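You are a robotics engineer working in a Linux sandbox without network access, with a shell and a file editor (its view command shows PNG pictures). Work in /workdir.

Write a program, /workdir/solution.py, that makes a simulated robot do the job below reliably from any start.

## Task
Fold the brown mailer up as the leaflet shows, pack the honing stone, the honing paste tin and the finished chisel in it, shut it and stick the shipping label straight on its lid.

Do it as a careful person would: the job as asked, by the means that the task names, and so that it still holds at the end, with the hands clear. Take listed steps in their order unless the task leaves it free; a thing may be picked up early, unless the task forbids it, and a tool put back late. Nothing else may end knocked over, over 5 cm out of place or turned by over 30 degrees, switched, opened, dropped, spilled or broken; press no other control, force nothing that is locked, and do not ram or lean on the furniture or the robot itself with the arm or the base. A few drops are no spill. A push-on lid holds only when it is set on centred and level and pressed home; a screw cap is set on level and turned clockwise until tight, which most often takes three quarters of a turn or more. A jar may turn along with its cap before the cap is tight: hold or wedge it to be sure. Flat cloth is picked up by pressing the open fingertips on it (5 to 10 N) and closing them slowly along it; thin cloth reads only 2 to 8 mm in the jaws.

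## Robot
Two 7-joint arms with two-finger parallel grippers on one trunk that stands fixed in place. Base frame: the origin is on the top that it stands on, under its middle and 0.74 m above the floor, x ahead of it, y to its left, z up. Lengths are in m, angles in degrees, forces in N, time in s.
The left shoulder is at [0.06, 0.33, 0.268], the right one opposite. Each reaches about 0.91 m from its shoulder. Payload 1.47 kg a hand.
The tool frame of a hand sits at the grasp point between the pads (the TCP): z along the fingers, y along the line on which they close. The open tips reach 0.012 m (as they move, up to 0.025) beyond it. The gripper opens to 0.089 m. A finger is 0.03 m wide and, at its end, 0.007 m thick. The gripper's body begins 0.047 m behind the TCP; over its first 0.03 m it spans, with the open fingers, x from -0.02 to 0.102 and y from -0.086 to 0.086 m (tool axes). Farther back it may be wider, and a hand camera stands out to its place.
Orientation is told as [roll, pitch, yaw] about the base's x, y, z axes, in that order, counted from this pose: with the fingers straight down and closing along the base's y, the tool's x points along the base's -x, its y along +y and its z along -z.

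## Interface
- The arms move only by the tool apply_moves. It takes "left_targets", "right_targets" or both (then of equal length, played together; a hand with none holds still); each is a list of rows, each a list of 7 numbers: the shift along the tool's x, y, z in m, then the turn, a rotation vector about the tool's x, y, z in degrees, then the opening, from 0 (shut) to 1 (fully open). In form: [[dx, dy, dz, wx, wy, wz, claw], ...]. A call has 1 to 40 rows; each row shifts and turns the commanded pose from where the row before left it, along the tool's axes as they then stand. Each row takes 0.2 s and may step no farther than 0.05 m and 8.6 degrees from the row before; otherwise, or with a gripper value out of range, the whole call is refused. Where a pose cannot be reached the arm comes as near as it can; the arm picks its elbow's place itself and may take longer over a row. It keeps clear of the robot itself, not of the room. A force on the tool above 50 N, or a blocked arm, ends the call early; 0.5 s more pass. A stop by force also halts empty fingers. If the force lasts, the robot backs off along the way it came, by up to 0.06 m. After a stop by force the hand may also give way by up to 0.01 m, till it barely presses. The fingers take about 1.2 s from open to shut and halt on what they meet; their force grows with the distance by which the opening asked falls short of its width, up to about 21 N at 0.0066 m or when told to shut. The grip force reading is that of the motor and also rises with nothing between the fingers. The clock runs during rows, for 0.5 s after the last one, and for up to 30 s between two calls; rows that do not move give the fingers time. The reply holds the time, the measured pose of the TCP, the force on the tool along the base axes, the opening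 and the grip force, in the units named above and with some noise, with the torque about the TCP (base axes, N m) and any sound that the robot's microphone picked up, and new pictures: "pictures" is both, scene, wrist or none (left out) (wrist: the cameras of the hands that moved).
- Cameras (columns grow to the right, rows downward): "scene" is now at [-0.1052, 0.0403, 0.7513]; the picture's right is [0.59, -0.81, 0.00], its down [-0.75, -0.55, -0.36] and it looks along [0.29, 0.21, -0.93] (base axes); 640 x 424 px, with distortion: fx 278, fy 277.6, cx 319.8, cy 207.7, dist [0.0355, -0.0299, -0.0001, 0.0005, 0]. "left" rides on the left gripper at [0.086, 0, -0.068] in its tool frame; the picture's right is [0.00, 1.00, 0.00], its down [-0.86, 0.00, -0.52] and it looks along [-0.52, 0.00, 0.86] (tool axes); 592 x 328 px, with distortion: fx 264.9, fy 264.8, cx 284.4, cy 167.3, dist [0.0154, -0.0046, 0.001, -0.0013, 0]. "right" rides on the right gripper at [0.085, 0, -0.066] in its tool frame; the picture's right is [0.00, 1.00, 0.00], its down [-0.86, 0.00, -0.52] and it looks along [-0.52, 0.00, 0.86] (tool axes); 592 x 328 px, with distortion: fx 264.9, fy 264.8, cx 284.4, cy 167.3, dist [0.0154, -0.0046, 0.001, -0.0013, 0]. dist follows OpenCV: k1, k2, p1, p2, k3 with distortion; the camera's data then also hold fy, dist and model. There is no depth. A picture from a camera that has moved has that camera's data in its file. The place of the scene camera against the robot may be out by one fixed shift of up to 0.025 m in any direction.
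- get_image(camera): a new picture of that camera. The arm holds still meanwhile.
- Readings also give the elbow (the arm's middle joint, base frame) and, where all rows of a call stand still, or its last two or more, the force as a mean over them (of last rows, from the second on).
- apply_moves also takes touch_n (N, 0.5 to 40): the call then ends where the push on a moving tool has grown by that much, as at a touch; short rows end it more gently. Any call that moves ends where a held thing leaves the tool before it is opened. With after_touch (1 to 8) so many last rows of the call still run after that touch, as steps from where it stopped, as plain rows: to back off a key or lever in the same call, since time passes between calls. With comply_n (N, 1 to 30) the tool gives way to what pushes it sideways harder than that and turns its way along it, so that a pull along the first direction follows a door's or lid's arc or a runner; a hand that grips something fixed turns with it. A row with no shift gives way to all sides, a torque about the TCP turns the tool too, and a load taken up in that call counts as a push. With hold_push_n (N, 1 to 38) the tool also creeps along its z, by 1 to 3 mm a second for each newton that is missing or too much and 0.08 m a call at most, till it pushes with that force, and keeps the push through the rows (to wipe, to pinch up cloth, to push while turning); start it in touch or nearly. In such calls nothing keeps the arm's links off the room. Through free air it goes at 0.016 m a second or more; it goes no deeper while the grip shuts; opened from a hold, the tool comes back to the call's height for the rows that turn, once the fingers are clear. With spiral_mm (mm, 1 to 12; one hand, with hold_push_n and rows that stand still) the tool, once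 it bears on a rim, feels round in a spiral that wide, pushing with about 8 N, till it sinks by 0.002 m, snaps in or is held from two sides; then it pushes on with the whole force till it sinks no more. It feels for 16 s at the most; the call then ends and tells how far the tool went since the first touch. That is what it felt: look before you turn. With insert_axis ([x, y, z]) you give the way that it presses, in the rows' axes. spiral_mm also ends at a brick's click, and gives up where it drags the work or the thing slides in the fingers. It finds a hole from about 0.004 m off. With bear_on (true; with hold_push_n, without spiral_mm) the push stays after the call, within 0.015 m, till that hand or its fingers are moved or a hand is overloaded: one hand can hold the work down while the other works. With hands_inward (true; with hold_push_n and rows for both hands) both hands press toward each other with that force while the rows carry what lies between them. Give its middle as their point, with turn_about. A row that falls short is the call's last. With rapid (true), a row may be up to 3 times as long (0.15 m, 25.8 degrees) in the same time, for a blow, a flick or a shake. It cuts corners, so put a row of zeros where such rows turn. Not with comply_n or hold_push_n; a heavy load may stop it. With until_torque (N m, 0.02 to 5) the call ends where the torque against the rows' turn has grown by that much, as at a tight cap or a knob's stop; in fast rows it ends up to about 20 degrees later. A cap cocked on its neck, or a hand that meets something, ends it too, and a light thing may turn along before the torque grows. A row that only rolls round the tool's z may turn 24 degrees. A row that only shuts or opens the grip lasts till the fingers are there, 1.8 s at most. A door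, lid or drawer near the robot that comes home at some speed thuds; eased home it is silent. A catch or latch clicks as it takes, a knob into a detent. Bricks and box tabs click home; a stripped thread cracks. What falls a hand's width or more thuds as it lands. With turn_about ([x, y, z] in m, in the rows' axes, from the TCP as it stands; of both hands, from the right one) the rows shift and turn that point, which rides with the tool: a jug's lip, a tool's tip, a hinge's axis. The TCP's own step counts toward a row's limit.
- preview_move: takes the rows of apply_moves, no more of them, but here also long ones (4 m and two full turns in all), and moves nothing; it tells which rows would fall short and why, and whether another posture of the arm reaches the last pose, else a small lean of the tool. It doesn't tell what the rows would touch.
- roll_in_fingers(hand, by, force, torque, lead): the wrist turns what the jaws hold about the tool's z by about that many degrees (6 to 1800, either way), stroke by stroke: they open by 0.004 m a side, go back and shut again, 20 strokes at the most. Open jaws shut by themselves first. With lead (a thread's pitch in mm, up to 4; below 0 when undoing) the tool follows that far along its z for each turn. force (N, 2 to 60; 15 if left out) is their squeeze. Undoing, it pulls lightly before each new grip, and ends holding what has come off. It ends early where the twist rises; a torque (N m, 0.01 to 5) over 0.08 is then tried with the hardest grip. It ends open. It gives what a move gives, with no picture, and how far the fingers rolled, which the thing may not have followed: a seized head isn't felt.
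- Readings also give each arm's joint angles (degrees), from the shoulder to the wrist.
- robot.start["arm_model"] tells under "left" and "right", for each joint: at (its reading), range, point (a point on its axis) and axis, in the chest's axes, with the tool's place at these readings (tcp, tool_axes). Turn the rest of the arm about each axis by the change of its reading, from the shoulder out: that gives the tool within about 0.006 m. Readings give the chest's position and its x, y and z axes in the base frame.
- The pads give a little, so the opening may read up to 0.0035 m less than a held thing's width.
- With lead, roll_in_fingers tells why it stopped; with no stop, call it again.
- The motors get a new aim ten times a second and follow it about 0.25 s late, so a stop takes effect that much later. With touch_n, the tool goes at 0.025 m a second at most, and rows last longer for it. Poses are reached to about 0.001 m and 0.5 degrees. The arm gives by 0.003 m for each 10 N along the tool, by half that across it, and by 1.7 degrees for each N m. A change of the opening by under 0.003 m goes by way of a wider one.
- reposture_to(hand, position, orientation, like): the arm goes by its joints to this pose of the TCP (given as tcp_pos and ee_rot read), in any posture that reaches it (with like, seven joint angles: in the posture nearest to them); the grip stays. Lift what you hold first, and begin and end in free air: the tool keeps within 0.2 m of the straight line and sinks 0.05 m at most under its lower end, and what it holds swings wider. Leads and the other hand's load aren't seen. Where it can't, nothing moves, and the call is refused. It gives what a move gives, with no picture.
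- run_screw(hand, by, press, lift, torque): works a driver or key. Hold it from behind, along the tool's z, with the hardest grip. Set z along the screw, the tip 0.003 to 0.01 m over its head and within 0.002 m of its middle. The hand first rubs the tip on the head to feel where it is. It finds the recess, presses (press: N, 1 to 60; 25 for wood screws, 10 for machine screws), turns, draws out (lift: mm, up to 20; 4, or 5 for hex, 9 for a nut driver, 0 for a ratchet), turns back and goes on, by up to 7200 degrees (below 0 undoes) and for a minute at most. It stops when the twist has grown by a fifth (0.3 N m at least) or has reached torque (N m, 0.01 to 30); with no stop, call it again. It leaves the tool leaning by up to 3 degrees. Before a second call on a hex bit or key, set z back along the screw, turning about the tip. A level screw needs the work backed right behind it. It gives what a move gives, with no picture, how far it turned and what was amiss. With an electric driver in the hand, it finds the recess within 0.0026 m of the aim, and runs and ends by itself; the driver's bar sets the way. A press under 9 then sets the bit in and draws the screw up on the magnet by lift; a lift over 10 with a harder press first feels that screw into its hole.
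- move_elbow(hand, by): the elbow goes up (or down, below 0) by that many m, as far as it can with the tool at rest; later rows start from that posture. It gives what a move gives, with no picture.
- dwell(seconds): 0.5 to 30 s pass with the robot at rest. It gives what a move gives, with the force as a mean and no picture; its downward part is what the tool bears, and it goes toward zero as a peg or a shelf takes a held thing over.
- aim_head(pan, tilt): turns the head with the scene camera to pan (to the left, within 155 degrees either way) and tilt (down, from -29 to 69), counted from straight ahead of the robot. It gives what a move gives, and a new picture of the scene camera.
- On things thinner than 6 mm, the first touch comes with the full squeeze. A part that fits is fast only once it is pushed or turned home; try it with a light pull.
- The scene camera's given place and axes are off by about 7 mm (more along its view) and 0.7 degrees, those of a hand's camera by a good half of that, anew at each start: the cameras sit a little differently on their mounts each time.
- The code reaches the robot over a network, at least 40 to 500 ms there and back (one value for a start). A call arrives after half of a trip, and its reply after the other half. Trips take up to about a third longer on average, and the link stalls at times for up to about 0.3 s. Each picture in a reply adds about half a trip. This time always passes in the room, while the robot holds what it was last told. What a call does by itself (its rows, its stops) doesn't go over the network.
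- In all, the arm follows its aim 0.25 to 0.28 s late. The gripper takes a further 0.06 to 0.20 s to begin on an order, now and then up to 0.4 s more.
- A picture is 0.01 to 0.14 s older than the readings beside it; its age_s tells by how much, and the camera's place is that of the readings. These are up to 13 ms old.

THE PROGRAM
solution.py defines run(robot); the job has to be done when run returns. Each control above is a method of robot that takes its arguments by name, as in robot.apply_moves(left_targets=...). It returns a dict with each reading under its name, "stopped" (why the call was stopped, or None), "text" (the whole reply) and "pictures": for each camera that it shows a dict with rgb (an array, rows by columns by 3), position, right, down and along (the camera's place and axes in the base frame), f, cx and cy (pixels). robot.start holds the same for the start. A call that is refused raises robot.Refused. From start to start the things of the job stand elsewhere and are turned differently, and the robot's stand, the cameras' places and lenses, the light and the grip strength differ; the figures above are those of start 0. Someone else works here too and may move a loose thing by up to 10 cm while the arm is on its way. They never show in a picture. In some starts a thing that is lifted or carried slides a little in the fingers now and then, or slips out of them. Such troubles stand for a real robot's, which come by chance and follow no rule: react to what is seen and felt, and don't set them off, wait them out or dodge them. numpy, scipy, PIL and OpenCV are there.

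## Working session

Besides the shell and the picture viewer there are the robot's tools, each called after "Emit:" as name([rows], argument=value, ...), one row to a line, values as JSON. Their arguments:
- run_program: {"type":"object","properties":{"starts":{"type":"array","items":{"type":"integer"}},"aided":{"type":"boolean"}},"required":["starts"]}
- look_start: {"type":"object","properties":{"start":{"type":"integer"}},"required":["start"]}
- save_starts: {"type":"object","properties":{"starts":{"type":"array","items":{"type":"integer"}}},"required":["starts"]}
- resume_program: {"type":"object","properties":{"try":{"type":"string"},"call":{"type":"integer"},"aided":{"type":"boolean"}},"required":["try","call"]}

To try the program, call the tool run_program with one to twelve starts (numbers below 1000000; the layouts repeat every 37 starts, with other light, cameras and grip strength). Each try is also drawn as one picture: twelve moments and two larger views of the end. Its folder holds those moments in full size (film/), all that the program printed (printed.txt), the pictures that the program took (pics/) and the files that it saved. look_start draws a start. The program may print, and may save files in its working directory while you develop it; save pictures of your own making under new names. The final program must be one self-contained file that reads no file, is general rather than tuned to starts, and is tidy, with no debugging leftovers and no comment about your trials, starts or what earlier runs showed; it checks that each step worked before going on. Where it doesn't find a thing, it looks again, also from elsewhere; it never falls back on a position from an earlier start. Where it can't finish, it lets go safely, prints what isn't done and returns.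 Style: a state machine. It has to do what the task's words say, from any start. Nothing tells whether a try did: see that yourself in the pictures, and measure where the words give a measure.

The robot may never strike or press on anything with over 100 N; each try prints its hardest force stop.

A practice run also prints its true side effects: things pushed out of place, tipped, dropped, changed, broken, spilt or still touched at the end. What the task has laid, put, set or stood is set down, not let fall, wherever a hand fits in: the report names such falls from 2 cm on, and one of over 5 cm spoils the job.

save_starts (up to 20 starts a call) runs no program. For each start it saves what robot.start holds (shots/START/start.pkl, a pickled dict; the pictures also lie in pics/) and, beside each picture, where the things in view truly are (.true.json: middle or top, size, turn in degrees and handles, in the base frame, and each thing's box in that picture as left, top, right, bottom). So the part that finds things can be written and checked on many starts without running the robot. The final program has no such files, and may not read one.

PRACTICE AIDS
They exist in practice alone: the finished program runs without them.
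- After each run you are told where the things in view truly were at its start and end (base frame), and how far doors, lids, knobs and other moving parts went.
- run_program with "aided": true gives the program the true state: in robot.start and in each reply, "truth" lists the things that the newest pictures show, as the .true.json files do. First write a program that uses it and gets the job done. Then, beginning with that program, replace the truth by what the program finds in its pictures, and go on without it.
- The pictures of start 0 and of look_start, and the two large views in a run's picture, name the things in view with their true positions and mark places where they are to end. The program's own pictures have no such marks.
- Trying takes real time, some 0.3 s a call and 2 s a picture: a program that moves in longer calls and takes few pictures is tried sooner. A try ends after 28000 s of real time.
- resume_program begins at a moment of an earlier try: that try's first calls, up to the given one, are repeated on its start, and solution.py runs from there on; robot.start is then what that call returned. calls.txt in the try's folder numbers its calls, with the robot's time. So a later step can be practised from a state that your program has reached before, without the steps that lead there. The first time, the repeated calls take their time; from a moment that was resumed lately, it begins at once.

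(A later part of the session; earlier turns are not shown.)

```bash
cd /workdir; cat src/a_core.py; echo -------; cat dev.py; echo ------; cat solution.py
```

```text
import cv2
import numpy as np
from scipy import ndimage, optimize
from scipy.spatial.transform import Rotation

HANDS = ("left", "right")
EX, EY, UP = np.eye(3)
SPAN = 0.089                        # full opening of a gripper
HOME_AXES = np.diag([-1.0, 1.0, -1.0])
SHOULDER = {"left": np.array([0.06, 0.33, 0.268]), "right": np.array([0.06, -0.33, 0.268])}
PARK = {"left": np.array([0.36, 0.48, 0.24]), "right": np.array([0.36, -0.48, 0.24])}
STILL = [(None,)]                   # a waypoint that stays where it is


class Failed(Exception):
    """A step could not be done, or its check showed that it did not work."""


# ---------------------------------------------------------------- geometry

def vec(*values):
    return np.array(values, float)


def unit(v):
    return np.asarray(v, float) / np.linalg.norm(v)


def turn(axis, degrees):
    return Rotation.from_rotvec(np.radians(degrees) * unit(axis)).as_matrix()


def sin(degrees):
    return np.sin(np.radians(degrees))


def cos(degrees):
    return np.cos(np.radians(degrees))


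def heading(v):
    return float(np.degrees(np.arctan2(v[1], v[0])))


def wrap(degrees, period=360.0):
    return (degrees + period / 2) % period - period / 2


def angle_between(a, b):
    return np.degrees(Rotation.from_matrix(a.T @ b).magnitude())


def tool_axes(camera_side, lean_to=None, lean=0.0):
    """Fingers down, camera toward camera_side, then the wrist leaned toward lean_to."""
    x = unit(vec(camera_side[0], camera_side[1], 0))
    axes = np.stack([x, np.cross(-UP, x), -UP], 1)
    return axes if lean_to is None else turn(np.cross(UP, lean_to), lean) @ axes


def tip_reach(grip):
    """How far the fingertips stand beyond the TCP at this opening."""
    return np.interp(grip, [0, .12, .25, .38, .5, .62, .75, .88, 1],
                     [24.3, 24.9, 25.1, 24.8, 23.8, 22.1, 19.6, 16.2, 12.3]) / 1000


def tip_offset(axes, grip, side=None):
    """From the TCP to midway between the tips, or to the pad's end of the finger that lies toward side."""
    across = 0.0 if side is None else np.sign(axes[:, 1] @ side) * grip * SPAN / 2
    return axes @ vec(0, across, tip_reach(grip))


def tip_at(point, axes, grip, side=None):
    """The waypoint that puts that tip at point."""
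    return point - tip_offset(axes, grip, side), axes, grip


def other(hand):
    return "right" if hand == "left" else "left"


def side_of(hand):
    return 1 if hand == "left" else -1


# ---------------------------------------------------------------- the arms

def arm_balls(hand, position, axes, grip):
    """Balls (centres, radii) that enclose a hand, its wrist and its forearm, the elbow being up."""
    half = grip * SPAN / 2
    pairs = [(0, half + 0.004, 0.012, 0.017), (0, half + 0.009, -0.015, 0.017), (0, half + 0.035, -0.045, 0.02),
             (0, 0.022, -0.07, 0.038), (0, 0.018, -0.125, 0.04)]
    balls = np.array(pairs + [(x, -y, z, r) for x, y, z, r in pairs]
                     + [(-0.04, 0, -0.1, 0.027), (0.094, 0, -0.082, 0.03), (0.06, 0, -0.105, 0.015),
                        (0, 0, -0.175, 0.048), (0, 0, -0.235, 0.055)])
    knee = position - 0.247 * axes[:, 2]
    outward = (knee - SHOULDER[hand]) * vec(1, 1, 0)
    wrist = knee - 0.076 * unit(outward - axes[:, 2] * (outward @ axes[:, 2]))
    reach = wrist - SHOULDER[hand]
    length = np.clip(np.linalg.norm(reach), 0.13, 0.64)
    along = (0.298 ** 2 - 0.351 ** 2 + length ** 2) / (2 * length)
    upward = unit(UP - unit(reach) * unit(reach)[2])
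    elbow = SHOULDER[hand] + unit(reach) * along + upward * np.sqrt(0.298 ** 2 - along ** 2)
    forearm = wrist + np.outer((0, 0.2, 0.4, 0.7, 1), elbow - wrist)
    return np.vstack([position + balls[:, :3] @ axes.T, forearm]), np.r_[balls[:, 3], 0.06, 0.055, 0.055, 0.06, 0.065]


class Rig:
    """The robot, with the commanded pose of each hand kept in the base frame."""

    def __init__(self, robot):
        self.robot = robot
        self.reply = robot.start
        self.aim, self.grip = {}, {}
        self.loaded = set()         # hands whose commanded pose has crept away in a force-controlled move
        for hand in HANDS:
            self.resync(hand)
            self.grip[hand] = float(np.clip(self.width(hand) / SPAN, 0, 1))

    def call(self, name, **arguments):
        self.reply = {**self.reply, **getattr(self.robot, name)(**arguments)}
        return self.reply

    def pose(self, hand):
        axes = Rotation.from_euler("xyz", self.reply[hand + "_ee_rot"], degrees=True).as_matrix()
        return vec(*self.reply[hand + "_tcp_pos"]), axes @ HOME_AXES

    def width(self, hand):
        return self.reply[hand + "_gripper_width"]

    def force(self, hand):
        return vec(*self.reply[hand + "_wrist_force"])

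    def tip(self, hand, side=None):
        position, axes = self.pose(hand)
        return position + tip_offset(axes, self.width(hand) / SPAN, side)

    def resync(self, hand):
        self.aim[hand] = self.pose(hand)

    def _poses(self, hand, waypoints, step, swing):
        """One pose per row. A waypoint is (position, axes, grip); what is left out or None stays."""
        position, axes = self.aim[hand]
        grip, poses = self.grip[hand], []
        for waypoint in waypoints:
            given = (*waypoint, None, None)[:3]
            goal, goal_axes, grip = (old if new is None else new for new, old in zip(given, (position, axes, grip)))
            spin = Rotation.from_matrix(axes.T @ goal_axes).as_rotvec()
            rows = max(np.linalg.norm(goal - position) / step, np.degrees(np.linalg.norm(spin)) / swing)
            rows = max(1, int(np.ceil(rows - 1e-6)))
            for part in np.arange(1, rows + 1) / rows:
                poses.append((position + (goal - position) * part,
                              axes @ Rotation.from_rotvec(spin * part).as_matrix(), grip))
            position, axes = goal, goal_axes
        return poses

    def play(self, paths, step=0.045, swing=8.4, **options):
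        """Runs waypoints for one or both hands. Returns why the move ended early, or None."""
        plans = {hand: self._poses(hand, path, step, swing) for hand, path in paths.items()}
        length = max(len(plan) for plan in plans.values())
        for plan in plans.values():
            plan += plan[-1:] * (length - len(plan))
        for first in range(0, length, 40):
            targets = {}
            for hand, plan in plans.items():
                rows = targets[hand + "_targets"] = []
                for goal, goal_axes, grip in plan[first:first + 40]:
                    position, axes = self.aim[hand]
                    spin = np.degrees(Rotation.from_matrix(axes.T @ goal_axes).as_rotvec())
                    rows.append([float(v) for v in (*(axes.T @ (goal - position)), *spin, grip)])
                    self.aim[hand], self.grip[hand] = (goal, goal_axes), grip
            reply = self.call("apply_moves", **targets, **options)
            reason = reply["stopped"] or ("out of reach" if "out of reach" in reply["text"] else None)
            for hand in plans:
                if "hold_push_n" in options:
                    self.loaded.add(hand)
                if reason or hand in self.loaded:
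                    self.resync(hand)
                if "hold_push_n" not in options:
                    self.loaded.discard(hand)
            if reason:
                return reason
        return None

    def move(self, hand, waypoints, **options):
        return self.play({hand: waypoints}, **options)

    def shift(self, hand, by, grip=None, **options):
        return self.move(hand, [(self.aim[hand][0] + by, None, grip)], **options)

    def set_grip(self, hand, grip):
        return self.move(hand, [(None, None, grip)])

    def route(self, hand, goal, height, vias=()):
        """Waypoints up to height, round the shoulder and down to goal. The wrist rolls the way that
        its last joint allows: all along the way, or between the two places vias."""
        position, axes = self.aim[hand]
        shoulder = SHOULDER[hand]

        def polar(place, tool):
            lean = Rotation.align_vectors([tool[:, 2]], [-UP])[0]
            bearing = heading(place - 0.25 * tool[:, 2] - shoulder)
            roll = wrap(bearing - heading(lean.inv().apply(tool[:, 0])))
            return vec(np.hypot(*(place - shoulder)[:2]), heading(place - shoulder), max(place[2], height),
                       *lean.as_rotvec(), bearing, roll)

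        def pose(radius, azimuth, z, lean_x, lean_y, lean_z, bearing, roll):
            place = vec(shoulder[0] + radius * cos(azimuth), shoulder[1] + radius * sin(azimuth), z)
            upright = tool_axes((cos(bearing - roll), sin(bearing - roll)))
            return place, Rotation.from_rotvec((lean_x, lean_y, lean_z)).as_matrix() @ upright

        stops = [polar(position, axes), polar(*goal[:2])]
        joint = -side_of(hand) * self.reply[hand + "_joint angles"][6]
        if abs(stops[0][7]) > 120 and abs(joint) > 120:
            stops[0][7] = joint + wrap(stops[0][7] - joint)
        stops[1:1] = [np.r_[polar(via, HOME_AXES)[:7], stop[7]] for via, stop in zip(vias, stops)]
        path = [(*pose(*stops[0]), self.grip[hand])] if position[2] < height - 0.002 else []
        for first, last in zip(stops, stops[1:]):
            (p, a), (q, b) = pose(*first), pose(*last)
            roll = abs(last[7] - first[7] - last[6] + first[6]) + np.degrees(np.linalg.norm((last - first)[3:6])) / 2
            rows = int(np.ceil(max(np.linalg.norm(q - p) / 0.042, roll / 8, angle_between(a, b) / 8, 1)))
            path += [(*pose(*(first + (last - first) * part / rows)), goal[2]) for part in range(1, rows + 1)]
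        return path + [goal]

    def travel(self, hand, goal, height):
        """Brings a hand to goal through free air, by a way that keeps clear of the other arm and the trunk."""
        start, end = self.aim[hand][0], goal[0]
        near_start, near_end = (SHOULDER[hand] * vec(1, 1, 0) + 0.28 * unit((p - SHOULDER[hand]) * vec(1, 1, 0))
                                for p in (start, end))
        ends = min(self.gap_at(hand, (*self.aim[hand], self.grip[hand])), self.gap_at(hand, goal))
        for rise in (0, 0.1):
            for vias in ((), (start, start), (end, end), (near_start, end), (start, near_end),
                         (near_start, near_end), (PARK[hand], PARK[hand])):
                path = self.route(hand, goal, height + rise, vias)
                if all(self.gap_at(hand, pose) >= min(ends - 0.005, 0.02) for pose in self._poses(hand, path, 0.03, 12)):
                    reason = self.move(hand, path)
                    if reason:
                        raise Failed("a hand did not get to its place: " + reason)
                    return
        raise Failed("the other arm is in the way")

    def gap_at(self, hand, pose):
        centres, radii = arm_balls(other(hand), *self.aim[other(hand)], self.grip[other(hand)])
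        own, own_radii = arm_balls(hand, *pose)
        return (np.linalg.norm(own[:, None] - centres, axis=2) - own_radii[:, None] - radii).min()

    def park(self, hand, height=0.2):
        self.travel(hand, (PARK[hand], tool_axes(EX), self.grip[hand]), height)

    def push(self, hand, waypoints, direction, force, **options):
        """Runs waypoints while the hand keeps up a force along direction."""
        axis = [float(v) for v in self.aim[hand][1].T @ unit(direction)]
        return self.move(hand, waypoints, hold_push_n=force, insert_axis=axis, **options)

    def press(self, hand, force):
        """From just above a surface: down to the touch, then a push that lasts while the other hand works."""
        if not self.shift(hand, -0.025 * UP, touch_n=4, step=0.005):
            raise Failed("nothing was felt under the holding hand")
        self.push(hand, STILL * 5, -UP, force, bear_on=True)
-------
"""dev harness: loads src/*.py into one namespace, adds logging + truth"""
import sys, glob, time, pickle, os
for f in sorted(glob.glob('/workdir/src/*.py')): exec(compile(open(f).read(),f,'exec'),globals())
np.set_printoptions(precision=4,suppress=True,linewidth=220)
TRUTH={}
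class Spy:
    def __init__(s,robot):
        s._r=robot;s.start=robot.start;s.Refused=robot.Refused;s.n=0;s.take(robot.start);s.quiet=False
    def take(s,rep):
        for t in rep.get('truth') or []: TRUTH[t['name'].replace('brown mailer ','')]=t
    def __getattr__(s,name):
        f=getattr(s._r,name)
        def g(**k):
            s.n+=1;rep=f(**k);s.take(rep)
            fr=sys._getframe(1);names=[]
            while fr:
                if fr.f_code.co_name not in('call','play','move','shift','run','<lambda>','<module>','g') and ('/workdir' in fr.f_code.co_filename or 'solution' in fr.f_code.co_filename): names.append(f'{fr.f_code.co_name}:{fr.f_lineno}')
                fr=fr.f_back
            hs=[h for h in HANDS if h+'_targets' in k or k.get('hand')==h or np.linalg.norm(rep.get(h+'_wrist_force',0))>2.5]
            extra=[l for l in rep['text'].split('\n') if not l.startswith(('left_','right_','time_s','chest','head','left joints','right joints','truth'))]
            ex=' | '.join(extra).replace("the force on the tool changed by as much as was asked; the commanded pose now lies on the row's line, as far along as the tool got",'touch')[:230]
            o=f"#{s.n} {rep.get('time_s',0):.0f}s {'<'.join(names[:2])} {name if name!='apply_moves' else ''}"
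            for h in hs: o+=f" {h[0]}{np.round(np.array(rep[h+'_tcp_pos'])*1e3,1)} F={rep[h+'_wrist_force']} w={rep[h+'_gripper_width']*1e3:.1f}"+(f" T={rep[h+'_ft_torque']} q={np.round(rep[h+'_joint angles']).astype(int)}" if VERB[0] else '')
            if rep.get('truth'):
                T=rep['truth'];o+=' '+str({SHORT(t['name']):t['now'] for t in T if 'now' in t and abs(t['now'])>0.9})+str([(t['centre'],t['yaw'],t['tilt']) for t in T if t['name']=='brown mailer'])
            print(o,ex);return rep
        return g
VERB=[0]
def SHORT(n): return n.replace('brown mailer ','').replace('right ','+').replace('left ','-').replace(' wall','')
def log(): sys.stdout=open('log.txt','w',buffering=1)
def true_box():
    t=TRUTH['brown mailer'];R=turn(UP,t['yaw']-90);return vec(t['centre'][0],t['centre'][1],0),R[:,0],R[:,1]
------
import sys; sys.path.insert(0,'/workdir')
from dev import *
def run(robot):
    log();r=Rig(Spy(robot));t0=time.time()
    pic=lambda c:r.call('get_image',camera=c)
    c,X,Y=true_box()
    w='left' if c[1]<0 else 'right';h=other(w);s=side_of(w);y0=0.03*s
    cam=-s*Y;g=0.8
    RW=tool_axes(cam,X,2.8)
    H=c+0.0615*X+y0*Y+0.0015*UP;L=0.063
    r.park(h)
    r.travel(w,tip_at(H+(L+0.008)*X+0.012*UP,RW,g,X),0.1)
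    r.shift(w,-0.02*UP,touch_n=2,step=0.004);z0=r.tip(w,X)[2];print('tip',r.tip(w,X)-H)
    r.shift(w,-0.012*X+0.0003*UP,step=0.004)
    r.push(w,STILL*5,-UP,25)
    g2=g-0.005/SPAN
    r.push(w,[(None,None,g2)]+STILL*3,-UP,25);print(r.reply[w+'_grip_force'])
    pivot=r.tip(w,-X)
    for a0,a1 in((0,12),(12,24),(24,40)):
        p,R=r.aim[w];pivot=r.tip(w,-X)
        T=[turn(-Y,a-a0) for a in np.linspace(a0,a1,5)[1:]]
        r.push(w,[(pivot+t@(p-pivot),t@R) for t in T],-UP,25);print(r.reply[w+'_grip_force'],r.tip(w,X)-H)
    r.shift(w,0.015*UP,grip=1);r.shift(w,0.06*UP);pic(w)
    print(time.time()-t0)
```

View /workdir/start0/pics/000_scene.png

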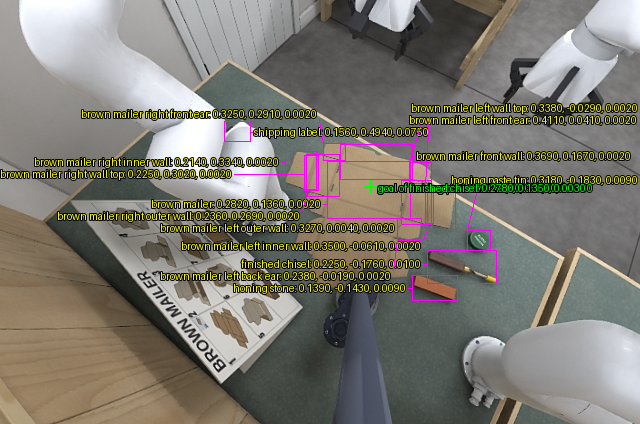

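```bash
cd /workdir; cat tools/layouts.py; cat tools/last.sh; cat lib0.py; cat kin.py; ls v | head -80; ls runs; cat shots/0/pics/000_scene.true.json | head -c 3500
```

```text
import sys; sys.path.insert(0,'/workdir')
from lib1 import *
import glob
half=np.array([(124.5,0),(124.5,105),(121,105),(121,145),(105,162),(66,162),(66,105),(63,108),(63,171),(58,178),(55,239),(-55,239),(-58,178),(-63,171),(-63,108),(-66,105),(-66,162),(-105,162),(-121,145),(-121,105),(-125,97),(-140,125),(-178,151),(-222,151),(-243,97),(-243,92),(-290,92),(-300,80),(-300,0)])/1000
OUT=np.vstack([half,half[::-1]*[1,-1]])
def truth(s):
    T={}
    for f in sorted(glob.glob(f'/workdir/shots/{s}/pics/*.true.json')):
        d=json.load(open(f))
        for t in (d if isinstance(d,list) else d.get('things',d)): T[t['name']]=t
    return T
if __name__=='__main__':
    res=0.005;W,H=300,150;tiles=[]
    for s in range(37):
        p=loadpic(f'shots/{s}/pics/000_scene.png')
        im=ortho(p,(0.62,0.72,0),(0,-1,0),(-1,0,0),W,H,res)[:,:,::-1].copy()
        px=lambda X:np.round(np.stack([(0.72-X[...,1])/res,(0.62-X[...,0])/res],-1)).astype(np.int32)
        T=truth(s)
        def rect(c,l,w,yaw,col):
            R=rot('z',yaw)[:2,:2];P=np.array([[1,1],[1,-1],[-1,-1],[-1,1]])*[l/2,w/2]@R.T+c[:2];cv2.polylines(im,[px(P)],True,col,1)
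        m=T.get('brown mailer')
        if m: cv2.polylines(im,[px(OUT@rot('z',m['yaw']-90)[:2,:2].T+m['centre'][:2])],True,(0,255,255),1)
        for n in('honing stone','honing paste tin','finished chisel'):
            if n in T: rect(T[n]['centre'],*T[n]['size'][:2],T[n]['yaw'],(255,0,255))
        if 'shipping label' in T:
            t=T['shipping label'];c=np.array(t['centre'])-0.033*rot('z',t['yaw']-90)[:,0];rect(c,.12,.118,t['yaw'],(0,0,255))
        for c,r in(((-.014,0),.055),((.06,.33),.06),((.06,-.33),.06)): cv2.circle(im,tuple(int(v) for v in px(np.array(c))),int(r/res),(255,255,0),1)
        for x in(0.3,0.4,0.5): cv2.line(im,(0,int((0.62-x)/res)),(8,int((0.62-x)/res)),(255,255,255),1)
        cv2.putText(im,str(s),(10,14),0,0.5,(0,255,0),1);tiles.append(im)
        print(s,m and (m['centre'][:2],m['yaw']-90),T.get('shipping label') and (T['shipping label']['centre'][:2],T['shipping label']['yaw']))
    while len(tiles)%5: tiles.append(tiles[0]*0)
    cv2.imwrite('v/a.png',np.vstack([np.hstack(tiles[i:i+5]) for i in range(0,len(tiles),5)]))
#!/bin/bash
# usage: last.sh [run-prefix] [from-line]
cd /workdir; p=${1:-$(ls runs | tail -1 | cut -c1-3)}
for d in runs/${p}_*; do echo "== $d"; sed "s/\[(\[/[/; s/get_image/pic/; s/ taken//; s/0\.\([0-9][0-9][0-9]\)/.\1/g; s/, /,/g; s/ (the readings are from after the stop); the commanded pose is now the measured one//; s/'//g; s/{}//; s/stopped in row/row/; s/  */ /g" $d/log.txt | tail -n +${2:-1} | cut -c1-${W:-230}; done
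import numpy as np, cv2, time
from scipy.spatial.transform import Rotation as Rot
R0=np.diag([-1.,1,-1])
def rpy(r): return Rot.from_euler('xyz',r,degrees=True).as_matrix()@R0
def pose(rep,h): return np.array(rep[h+'_tcp_pos'],float), rpy(rep[h+'_ee_rot'])
def rows_to(p,R,p1,R1,g,step=0.04,ang=8):
    n=int(max(1,np.ceil(np.linalg.norm(p1-p)/step),np.ceil(np.degrees(Rot.from_matrix(R.T@R1).magnitude())/ang)))
    w=Rot.from_matrix(R.T@R1).as_rotvec()/n
    out=[];Rc=R.copy()
    for i in range(n):
        out.append([*(Rc.T@(p1-p)/n),*np.degrees(w),g]);Rc=Rc@Rot.from_rotvec(w).as_matrix()
    return [[float(x) for x in r] for r in out]
import json
def loadpic(path):
    d=json.load(open(path[:-4]+'.json'))
    for k in ('position','right','down','along','dist'): d[k]=np.array(d[k],float)
    d['rgb']=cv2.imread(path)[:,:,::-1].copy()
    return d
def K(p): return np.array([[p['f'],0,p['cx']],[0,p.get('fy',p['f']),p['cy']],[0,0,1]])
def rays(p,uv):
    uv=np.array(uv,float).reshape(-1,1,2)
    n=cv2.undistortPoints(uv,K(p),np.array(p['dist'],float)).reshape(-1,2)
    return n[:,:1]*p['right']+n[:,1:]*p['down']+p['along']
def onplane(p,uv,z=0):
    d=rays(p,uv); return p['position']+d*((z-p['position'][2])/d[:,2])[:,None]
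def project(p,X):
    X=np.asarray(X,float); sh=X.shape[:-1]; d=X.reshape(-1,3)-p['position']
    z=d@p['along']; z=np.where(z<1e-3,np.nan,z); x=d@p['right']/z; y=d@p['down']/z
    k1,k2,p1,p2,k3=p['dist']; r2=x*x+y*y; r2=np.where(r2>3.0,np.nan,r2); s=1+k1*r2+k2*r2*r2+k3*r2**3
    xd=x*s+2*p1*x*y+p2*(r2+2*x*x); yd=y*s+p1*(r2+2*y*y)+2*p2*x*y
    return np.stack([p['f']*xd+p['cx'],p.get('fy',p['f'])*yd+p['cy']],-1).reshape(*sh,2)
def ortho(p,o,ex,ey,w,h,res):
    u,v=np.meshgrid(np.arange(w),np.arange(h))
    X=np.array(o)+u[...,None]*res*np.array(ex)+v[...,None]*res*np.array(ey)
    m=np.nan_to_num(project(p,X),nan=-99).astype(np.float32)
    return cv2.remap(p['rgb'],m[...,0],m[...,1],cv2.INTER_CUBIC)
def tri(ps,uvs):
    A=np.zeros((3,3));b=np.zeros(3)
    for p,uv in zip(ps,uvs):
        d=rays(p,uv)[0];d/=np.linalg.norm(d);M=np.eye(3)-np.outer(d,d);A+=M;b+=M@p['position']
    return np.linalg.solve(A,b)
def to_rpy(R): return [float(x) for x in Rot.from_matrix(R@R0.T).as_euler('xyz',degrees=True)]
CAMR=np.array([[0,1,0],[-0.8565,0,-0.5162],[-0.5162,0,0.8565]]).T  # right, down, along in tool
CAMP=np.array([0.086,0,-0.068])
def look_pose(eye,target,right):
    a=np.array(target,float)-eye;a/=np.linalg.norm(a);r=np.array(right,float);r-=a*(a@r);r/=np.linalg.norm(r);d=np.cross(a,r)
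    R=np.stack([r,d,a],1)@CAMR.T
    return np.array(eye)-R@CAMP,R
import numpy as np
from scipy.spatial.transform import Rotation as Rot
def skew(a): return np.array([[0,-a[2],a[1]],[a[2],0,-a[0]],[-a[1],a[0],0]])
class Kin:
    def __init__(s,start,h):
        m=start['arm_model'][h];c=np.array(start['chest position'])
        s.at=np.radians(m['at']);s.lim=np.radians(m['range']);s.pt=np.array(m['point'])+c;s.ax=np.array(m['axis']);s.ax/=np.linalg.norm(s.ax,axis=1)[:,None]
        s.tcp=np.array(m['tcp'])+c;s.R=np.array(m['tool_axes']).T;s.K=[skew(a) for a in s.ax];s.K2=[k@k for k in s.K]
    def fk(s,q):
        R=np.eye(3);t=np.zeros(3);P=np.zeros((7,3));A=np.zeros((7,3))
        for i in range(7):
            P[i]=R@s.pt[i]+t;A[i]=R@s.ax[i];d=q[i]-s.at[i]
            R=R@(np.eye(3)+np.sin(d)*s.K[i]+(1-np.cos(d))*s.K2[i]);t=P[i]-R@s.pt[i]
        return R@s.tcp+t,R@s.R,P,A
    def ik(s,p,R,q,it=60,pull=None):
        q=np.array(q,float)
        for k in range(it):
            p0,R0,P,A=s.fk(q);e=np.r_[p-p0,0.3*Rot.from_matrix(R@R0.T).as_rotvec()]
            if np.linalg.norm(e)<2e-4 and (pull is None or k>25): return q,True
            J=np.vstack([np.cross(A,p0-P).T,0.3*A.T]);Ji=J.T@np.linalg.inv(J@J.T+1e-4*np.eye(6));dq=Ji@e
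            if pull is not None and k<25: dq+=(np.eye(7)-Ji@J)@(pull-q)*0.3
            q=np.clip(q+dq*min(1,0.4/np.abs(dq).max()),s.lim[:,0],s.lim[:,1])
        return q,False
a.png
b.png
003_start0
004_start0
005_start33
006_start33
007_start33
008_start33
009_start33
010_start33
011_start33
012_start33
013_start33
014_start33
015_start33
016_start17
016_start33
017_start17
018_start17
019_start17
020_start17
021_start17
022_start17
023_start17
{"time_s": 0.0, "things": [{"name": "brown mailer", "centre": [0.282, 0.136, 0.002], "size": [0.216, 0.123, 0.003], "yaw": 109.0, "tilt": 0, "foot_top_z": [0.0, 0.003], "box": [327, 161, 410, 218]}, {"name": "honing stone", "centre": [0.139, -0.143, 0.009], "size": [0.1, 0.028, 0.017], "yaw": 106.0, "tilt": 0, "foot_top_z": [0.0, 0.017], "box": [412, 275, 457, 300]}, {"name": "brown mailer inside", "top": [0.278, 0.135, 0.003], "size": [0.172, 0.096], "yaw": 109.0}, {"name": "honing paste tin", "centre": [0.318, -0.183, 0.009], "size": [0.051, 0.051, 0.018], "yaw": 69.0, "tilt": 0, "foot_top_z": [0.0, 0.018], "box": [467, 230, 490, 250]}, {"name": "finished chisel", "centre": [0.225, -0.176, 0.01], "size": [0.17, 0.024, 0.02], "yaw": -77.0, "tilt": 0, "foot_top_z": [0.0, 0.02], "box": [427, 250, 496, 283]}, {"name": "shipping label", "centre": [0.156, 0.494, 0.075], "size": [0.1, 0.1, 0.0], "yaw": 85.0, "tilt": 0, "foot_top_z": [0.074, 0.076], "box": [224, 121, 250, 141]}, {"name": "brown mailer left front ear", "centre": [0.411, 0.041, 0.002], "handles": [[0.415, 0.019, 0.002]], "moves": "turns", "axis": [-0.95, -0.32, 0.0], "pivot": [0.404, 0.068, 0.002], "now": -0.0, "shut_open": [90.0, 0.0], "box": [409, 162, 431, 183]}, {"name": "brown mailer left inner wall", "centre": [0.35, -0.061, 0.002], "handles": [[0.357, -0.083, 0.002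]], "moves": "turns", "axis": [-0.95, -0.32, 0.0], "pivot": [0.339, -0.032, 0.002], "now": 0.0, "shut_open": [90.0, 0.0], "box": [427, 187, 455, 229]}, {"name": "brown mailer left wall top", "centre": [0.338, -0.029, 0.002], "moves": "turns", "axis": [-0.95, -0.32, 0.0], "pivot": [0.337, -0.026, 0.002], "now": 0.0, "shut_open": [90.0, 0.0], "box": [425, 186, 433, 223]}, {"name": "brown mailer left outer wall", "centre": [0.327, 0.004, 0.002], "moves": "turns", "axis": [-0.95, -0.32, 0.0], "pivot": [0.317, 0.034, 0.002], "now": 0.0, "shut_open": [90.0, 0.0], "box": [401, 180, 431, 224]}, {"name": "brown mailer right front ear", "centre": [0.325, 0.291, 0.002], "handles": [[0.314, 0.311, 0.002]], "moves": "turns", "axis": [0.95, 0.32, 0.0], "pivot": [0.336, 0.266, 0.002], "now": -0.0, "shut_open": [90.0, 0.0], "box": [323, 143, 345, 160]}, {"name": "brown mailer front wall", "centre": [0.369, 0.167, 0.002], "moves": "turns", "axis": [0.32, -0.95, 0.0], "pivot": [0.34, 0.156, 0.002], "now": 0.0, "shut_open": [90.0, 0.0], "box": [340, 144, 412, 179]}, {"name": "brown mailer right outer wall", "centre": [0.236, 0.269, 0.002], "moves": "turns", "axis": [0.95, 0.32, 0.0], "pivot": [0.246, 0.239, 0.002], "now": 0.0, "shut_open": [90.0, 0.0], "box": [306, 154, 339, 196]}, {"name": "brown mailer left back ear", "centre": [0.238, -0.019, 0.002], "handles": [[0.249, -0.038, 0.002]], "moves": "turns", "axis": [-0.95, -0.32, 0.0], "pivot": [0.227, 0.007, 0.002], "now": 0.0, "shut_open": [90.0, 0.0], "box": [397, 218, 421, 240]}, {"name": "brown mailer right wall top", "centre": [0.225, 0.302, 0.002], "moves": "turns", "axis": [0.95, 0.32, 0.0], "pivot": [0.226, 0.298, 0.002], "now": 0.0, "shut_open": [90.0, 0.0], "box": [304, 155, 318, 190]}, {"name": "brown mailer right inner wall",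 "centre": [0.214, 0.334, 0.002], "handles": [[0.206, 0.356, 0.002]], "moves": "turns", "axis": [0.95, 0.32, 0.0], "pivot": [0.224, 0.305, 0.002], "now": 0.0, "shut_open": [90.0, 0.0], "box": [285, 151, 316, 189]}]}
```

```bash
cd /workdir; python3 tools/layouts.py > /tmp/lay.txt; cat /tmp/lay.txt | tr '\n' ';' | sed 's/ //g' | cut -c1-3000; ls runs/004_start0/pics runs/003_start0/pics | head -60
```

```text
0([0.282,0.136],19.0)([0.156,0.494],85.0);1([0.235,0.093],25.0)None;2([0.287,0.176],-19.0)None;3([0.298,0.2],5.0)([0.198,0.573],125.0);4([0.258,0.138],-19.0)([0.161,0.479],69.0);5([0.226,-0.161],20.0)([0.131,0.128],80.0);6([0.213,-0.167],-5.0)([0.213,0.191],92.0);7([0.294,0.174],-13.0)None;8([0.231,0.17],28.0)None;9([0.234,0.011],-9.0)([0.306,0.5],106.0);10([0.243,0.021],26.0)([0.312,0.383],70.0);11([0.216,0.133],1.0)([0.014,0.495],119.0);12([0.27,0.108],1.0)([0.258,0.521],118.0);13([0.254,-0.261],-37.0)([0.182,0.086],77.0);14([0.263,-0.183],4.0)([0.035,0.137],67.0);15([0.237,0.201],-16.0)([0.034,0.541],115.0);16([0.249,-0.149],-4.0)([0.115,0.171],118.0);17([0.175,0.077],0.0)([0.253,0.489],66.0);18([0.225,0.058],-19.0)([0.029,0.513],114.0);19([0.282,-0.25],-3.0)([0.21,0.183],121.0);20([0.268,-0.003],-4.0)([0.268,0.491],130.0);21([0.244,-0.3],-7.0)([0.166,0.148],61.0);22([0.233,0.156],-17.0)([0.077,0.533],68.0);23([0.291,-0.206],14.0)([0.18,0.163],65.0);24([0.269,-0.115],-3.0)([0.156,0.147],56.0);25([0.23,-0.133],10.0)([0.235,0.24],71.0);26([0.213,0.115],8.0)([0.15,0.555],111.0);27([0.238,0.027],-30.0)([0.319,0.382],60.0);28([0.231,0.133],-13.0)([0.285,0.556],102.0);29([0.263,-0.106],-29.0)([0.283,0.229],95.0);30([0.206,0.042],18.0)([0.249,0.4],104.0);31([0.281,0.079],12.0)([0.219,0.551],116.0);32([0.201,-0.188],-10.0)([0.109,0.138],94.0);33([0.321,0.116],0.0)([0.162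,0.565],71.0);34([0.226,0.204],30.0)None;35([0.25,0.04],3.0)([0.285,0.388],76.0);36([0.25,0.219],8.0)([0.079,0.496],51.0);
runs/003_start0/pics:
000_left.json
000_left.png
000_right.json
000_right.png
000_scene.json
000_scene.png
001_scene.json
001_scene.png
002_scene.json
002_scene.png
003_scene.json
003_scene.png
004_scene.json
004_scene.png

runs/004_start0/pics:
000_left.json
000_left.png
000_right.json
000_right.png
000_scene.json
000_scene.png
002_left.json
002_left.png
005_left.json
005_left.png
007_left.json
007_left.png
010_right.json
010_right.png
012_right.json
012_right.png
014_right.json
014_right.png
017_right.json
017_right.png
```

View /workdir/v/a.png

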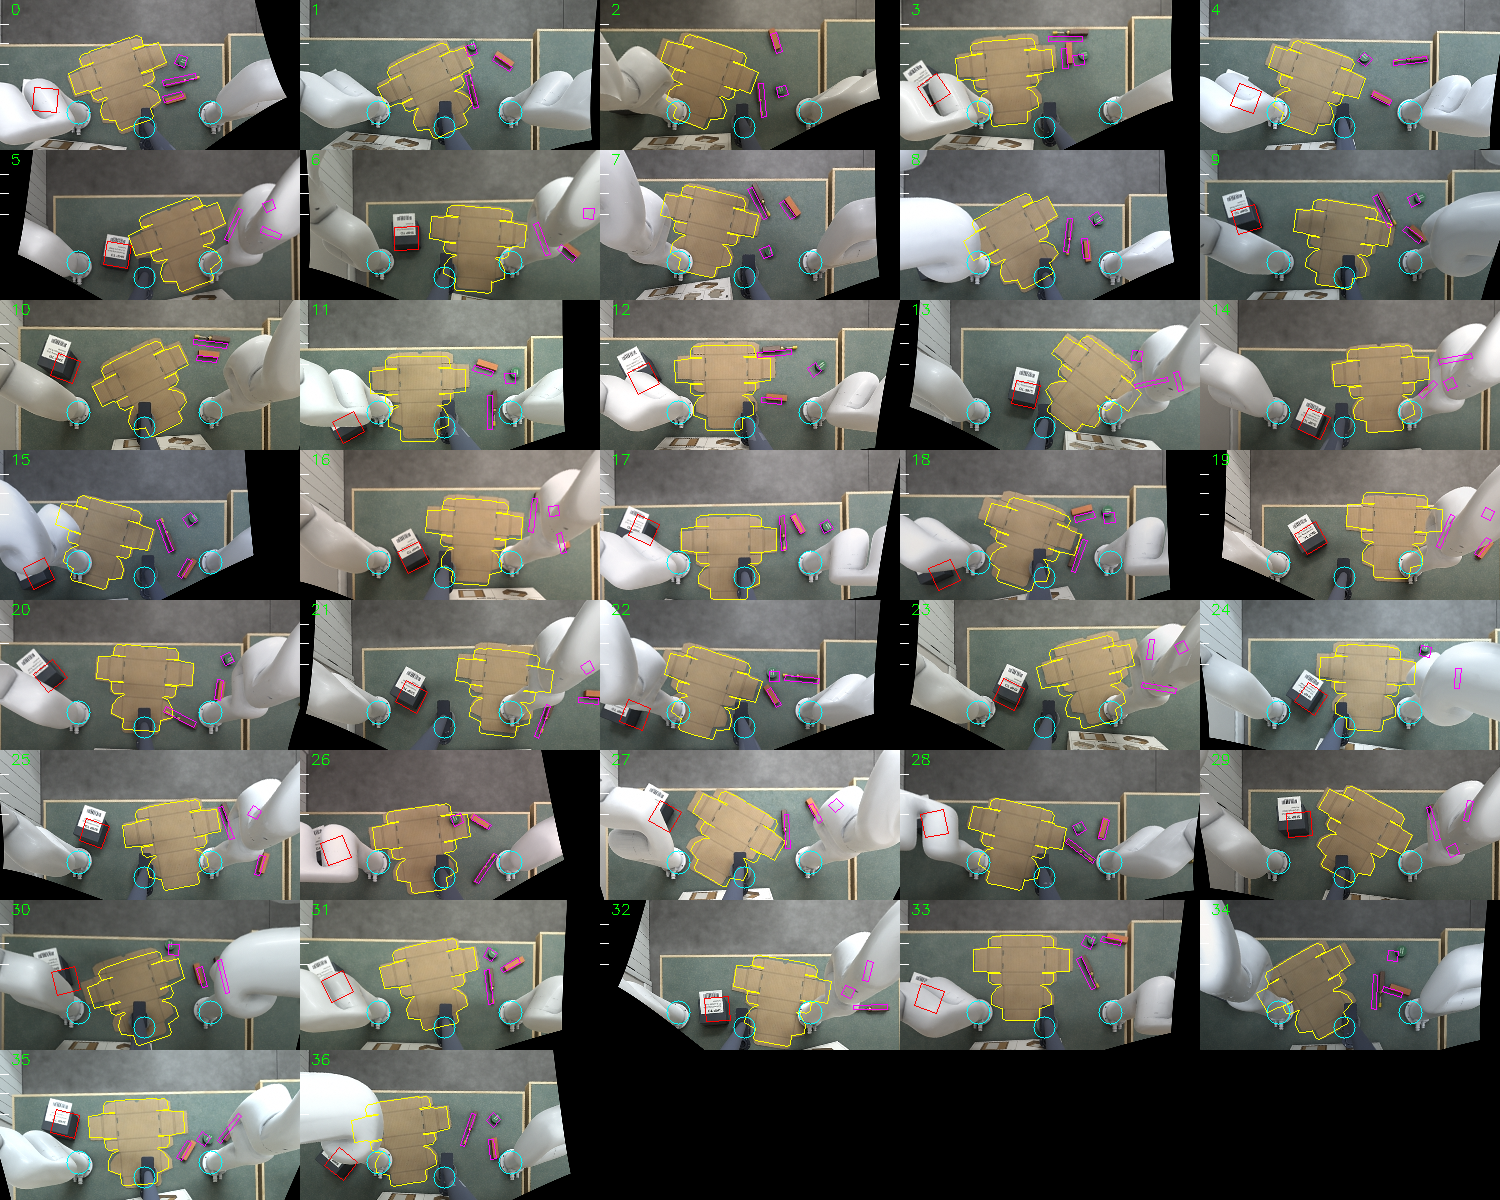

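```bash
cd /workdir; python3 tools/mont.py v/b.png 2 1.2 runs/003_start0/pics/00[1-4]_scene.png; python3 tools/mont.py v/c.png 3 1 runs/004_start0/pics/00[257]_left.png runs/004_start0/pics/01[024]_right.png; cat tools/mont.py; cat runs/014_start33/log.txt | cut -c1-250 | head -40
```

```text
import sys,cv2,numpy as np
def mont(files,out,cols,scale=1.0,labels=None):
    ims=[]
    for i,f in enumerate(files):
        im=cv2.imread(f) if isinstance(f,str) else f
        if scale!=1: im=cv2.resize(im,None,fx=scale,fy=scale,interpolation=cv2.INTER_AREA if scale<1 else cv2.INTER_CUBIC)
        im=im.copy()
        lab=labels[i] if labels else ('/'.join(f.split('/')[-3:]) if isinstance(f,str) else str(i))
        cv2.putText(im,lab,(3,14),0,0.45,(0,0,0),3);cv2.putText(im,lab,(3,14),0,0.45,(0,255,255),1)
        ims.append(im)
    h=max(i.shape[0] for i in ims);w=max(i.shape[1] for i in ims)
    rows=(len(ims)+cols-1)//cols
    M=np.zeros((rows*h,cols*w,3),np.uint8)
    for k,i in enumerate(ims):
        M[k//cols*h:k//cols*h+i.shape[0],k%cols*w:k%cols*w+i.shape[1]]=i
    cv2.imwrite(out,M)
if __name__=='__main__':
    mont(sys.argv[4:],sys.argv[1],int(sys.argv[2]),float(sys.argv[3]))
#1 repost l p=[0.3206 0.0865 0.1249] err=[ 0.4  0.7 -0.1] 0.2d F=[0.4, -0.1, 0.7] w=0.0888 gf=0.1 
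   q [-11.4, -49.1, 73.7, 159.8, 50.3, 33.2, 108.7]
#4 hold l p=[0.3241 0.0848 0.0252] err=[ 2.4 -0.3 -1.6] 0.4d F=[-10.6, 2.1, 25.6] w=0.0003 gf=20.8 
#5 repost r p=[0.463  0.0853 0.124 ] err=[-0.  -0.5 -0.2] 0.1d F=[0.4, 0.0, 0.7] w=0.0889 gf=0.0 
   q [76.4, 37.0, -41.3, 91.7, 30.0, 67.0, 116.5]
    in r 64.4 z 3.3 [12.4, 3.9, -0.5] None
    up r 46.1 z 44.8 [8.8, 1.6, 1.8] None
#10 pic right  {'front wall': 45.1} [([0.324, 0.115, 0.002], 90.0, 0)]
#12 pic right  {'front wall': 17.6} [([0.324, 0.115, 0.002], 90.0, 0)]
#16 hold l p=[0.2849 0.0852 0.0255] err=[ 2.3 -0.9 -1.3] 0.1d F=[-7.4, 4.8, 21.7] w=0.0003 gf=21.2 
#17  r p=[0.4747 0.0868 0.0546] err=[19.   1.  30.4] 4.2d F=[0.2, -0.6, -0.5] w=0.0002 gf=22.6 right hand out of reach, approached as far as the arm can: row 6 (row 6: the arm is stretched; short by 0.006 m and 5.0 degrees)
#18 fold 110 r p=[0.397  0.0855 0.0957] err=[15.4 -0.3 24.7] 4.1d F=[-0.6, -0.3, -0.1] w=0.0002 gf=23.0 
#19 pic right  {'front wall': 17.6} [([0.326, 0.114, 0.002], 90.0, 0)]
#20 back r p=[0.4622 0.0856 0.0714] err=[17.5 -0.2 28.8] 3.9d F=[0.3, 0.2, 0.2] w=0.0002 gf=22.4 
#21 pic right  {'front wall': 17.6} [([0.326, 0.114, 0.002], 90.0, 0)]
#22 fold 130 r p=[0.3803 0.0851 0.0888] err=[15.9 -0.7 23.5] 3.9d F=[-0.3, -0.2, 0.2] w=0.0002 gf=23.2 
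#23 pic right  {'front wall': 17.6} [([0.326, 0.114, 0.002], 90.0, 0)]
#24 back r p=[0.4478 0.0862 0.0819] err=[15.8  0.4 27.6] 3.8d F=[0.2, 0.6, 0.8] w=0.0002 gf=22.6 
#25 pic right  {'front wall': 17.6} [([0.327, 0.114, 0.002], 90.0, 0)]
#26 fold 145 r p=[0.371  0.0855 0.0797] err=[16.3 -0.3 22.5] 4.0d F=[0.6, 0.2, -1.0] w=0.0002 gf=22.2 
#27 pic right  {'front wall': 17.6} [([0.327, 0.114, 0.002], 90.0, 0)]
#28 back r p=[0.4367 0.0857 0.0895] err=[16.3 -0.1 26.7] 3.9d F=[-1.0, -0.3, 0.3] w=0.0002 gf=23.1 
#29 pic right  {'front wall': 17.6} [([0.327, 0.114, 0.002], 90.0, 0)]
#30 fold 160 r p=[0.3638 0.0856 0.0686] err=[16.4 -0.2 21.7] 3.9d F=[0.4, 0.1, 0.1] w=0.0002 gf=22.7 
#31 pic right  {'front wall': 17.5} [([0.327, 0.114, 0.002], 90.0, 0)]
#32 back r p=[0.4222 0.0857 0.0949] err=[15.7 -0.1 26.1] 4.1d F=[-0.4, 0.2, 0.7] w=0.0002 gf=23.0 
#33 pic right  {'front wall': 17.5} [([0.327, 0.113, 0.002], 90.0, 0)]
#34 fold 170 r p=[0.362  0.0863 0.0604] err=[17.8  0.5 21.3] 3.9d F=[-0.4, -0.1, 0.1] w=0.0002 gf=22.0 
#35 pic right  {'front wall': 17.5} [([0.327, 0.113, 0.002], 90.0, 0)]
#36 back r p=[0.4117 0.0858 0.0969] err=[15.1  0.  26.1] 3.9d F=[0.3, 0.5, -0.3] w=0.0002 gf=22.5 
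#37 pic right  {'front wall': 17.5} [([0.327, 0.113, 0.002], 90.0, 0)]
#38 pic scene  {'front wall': 17.5} [([0.327, 0.113, 0.002], 90.0, 0)]
108.24214291572571
```

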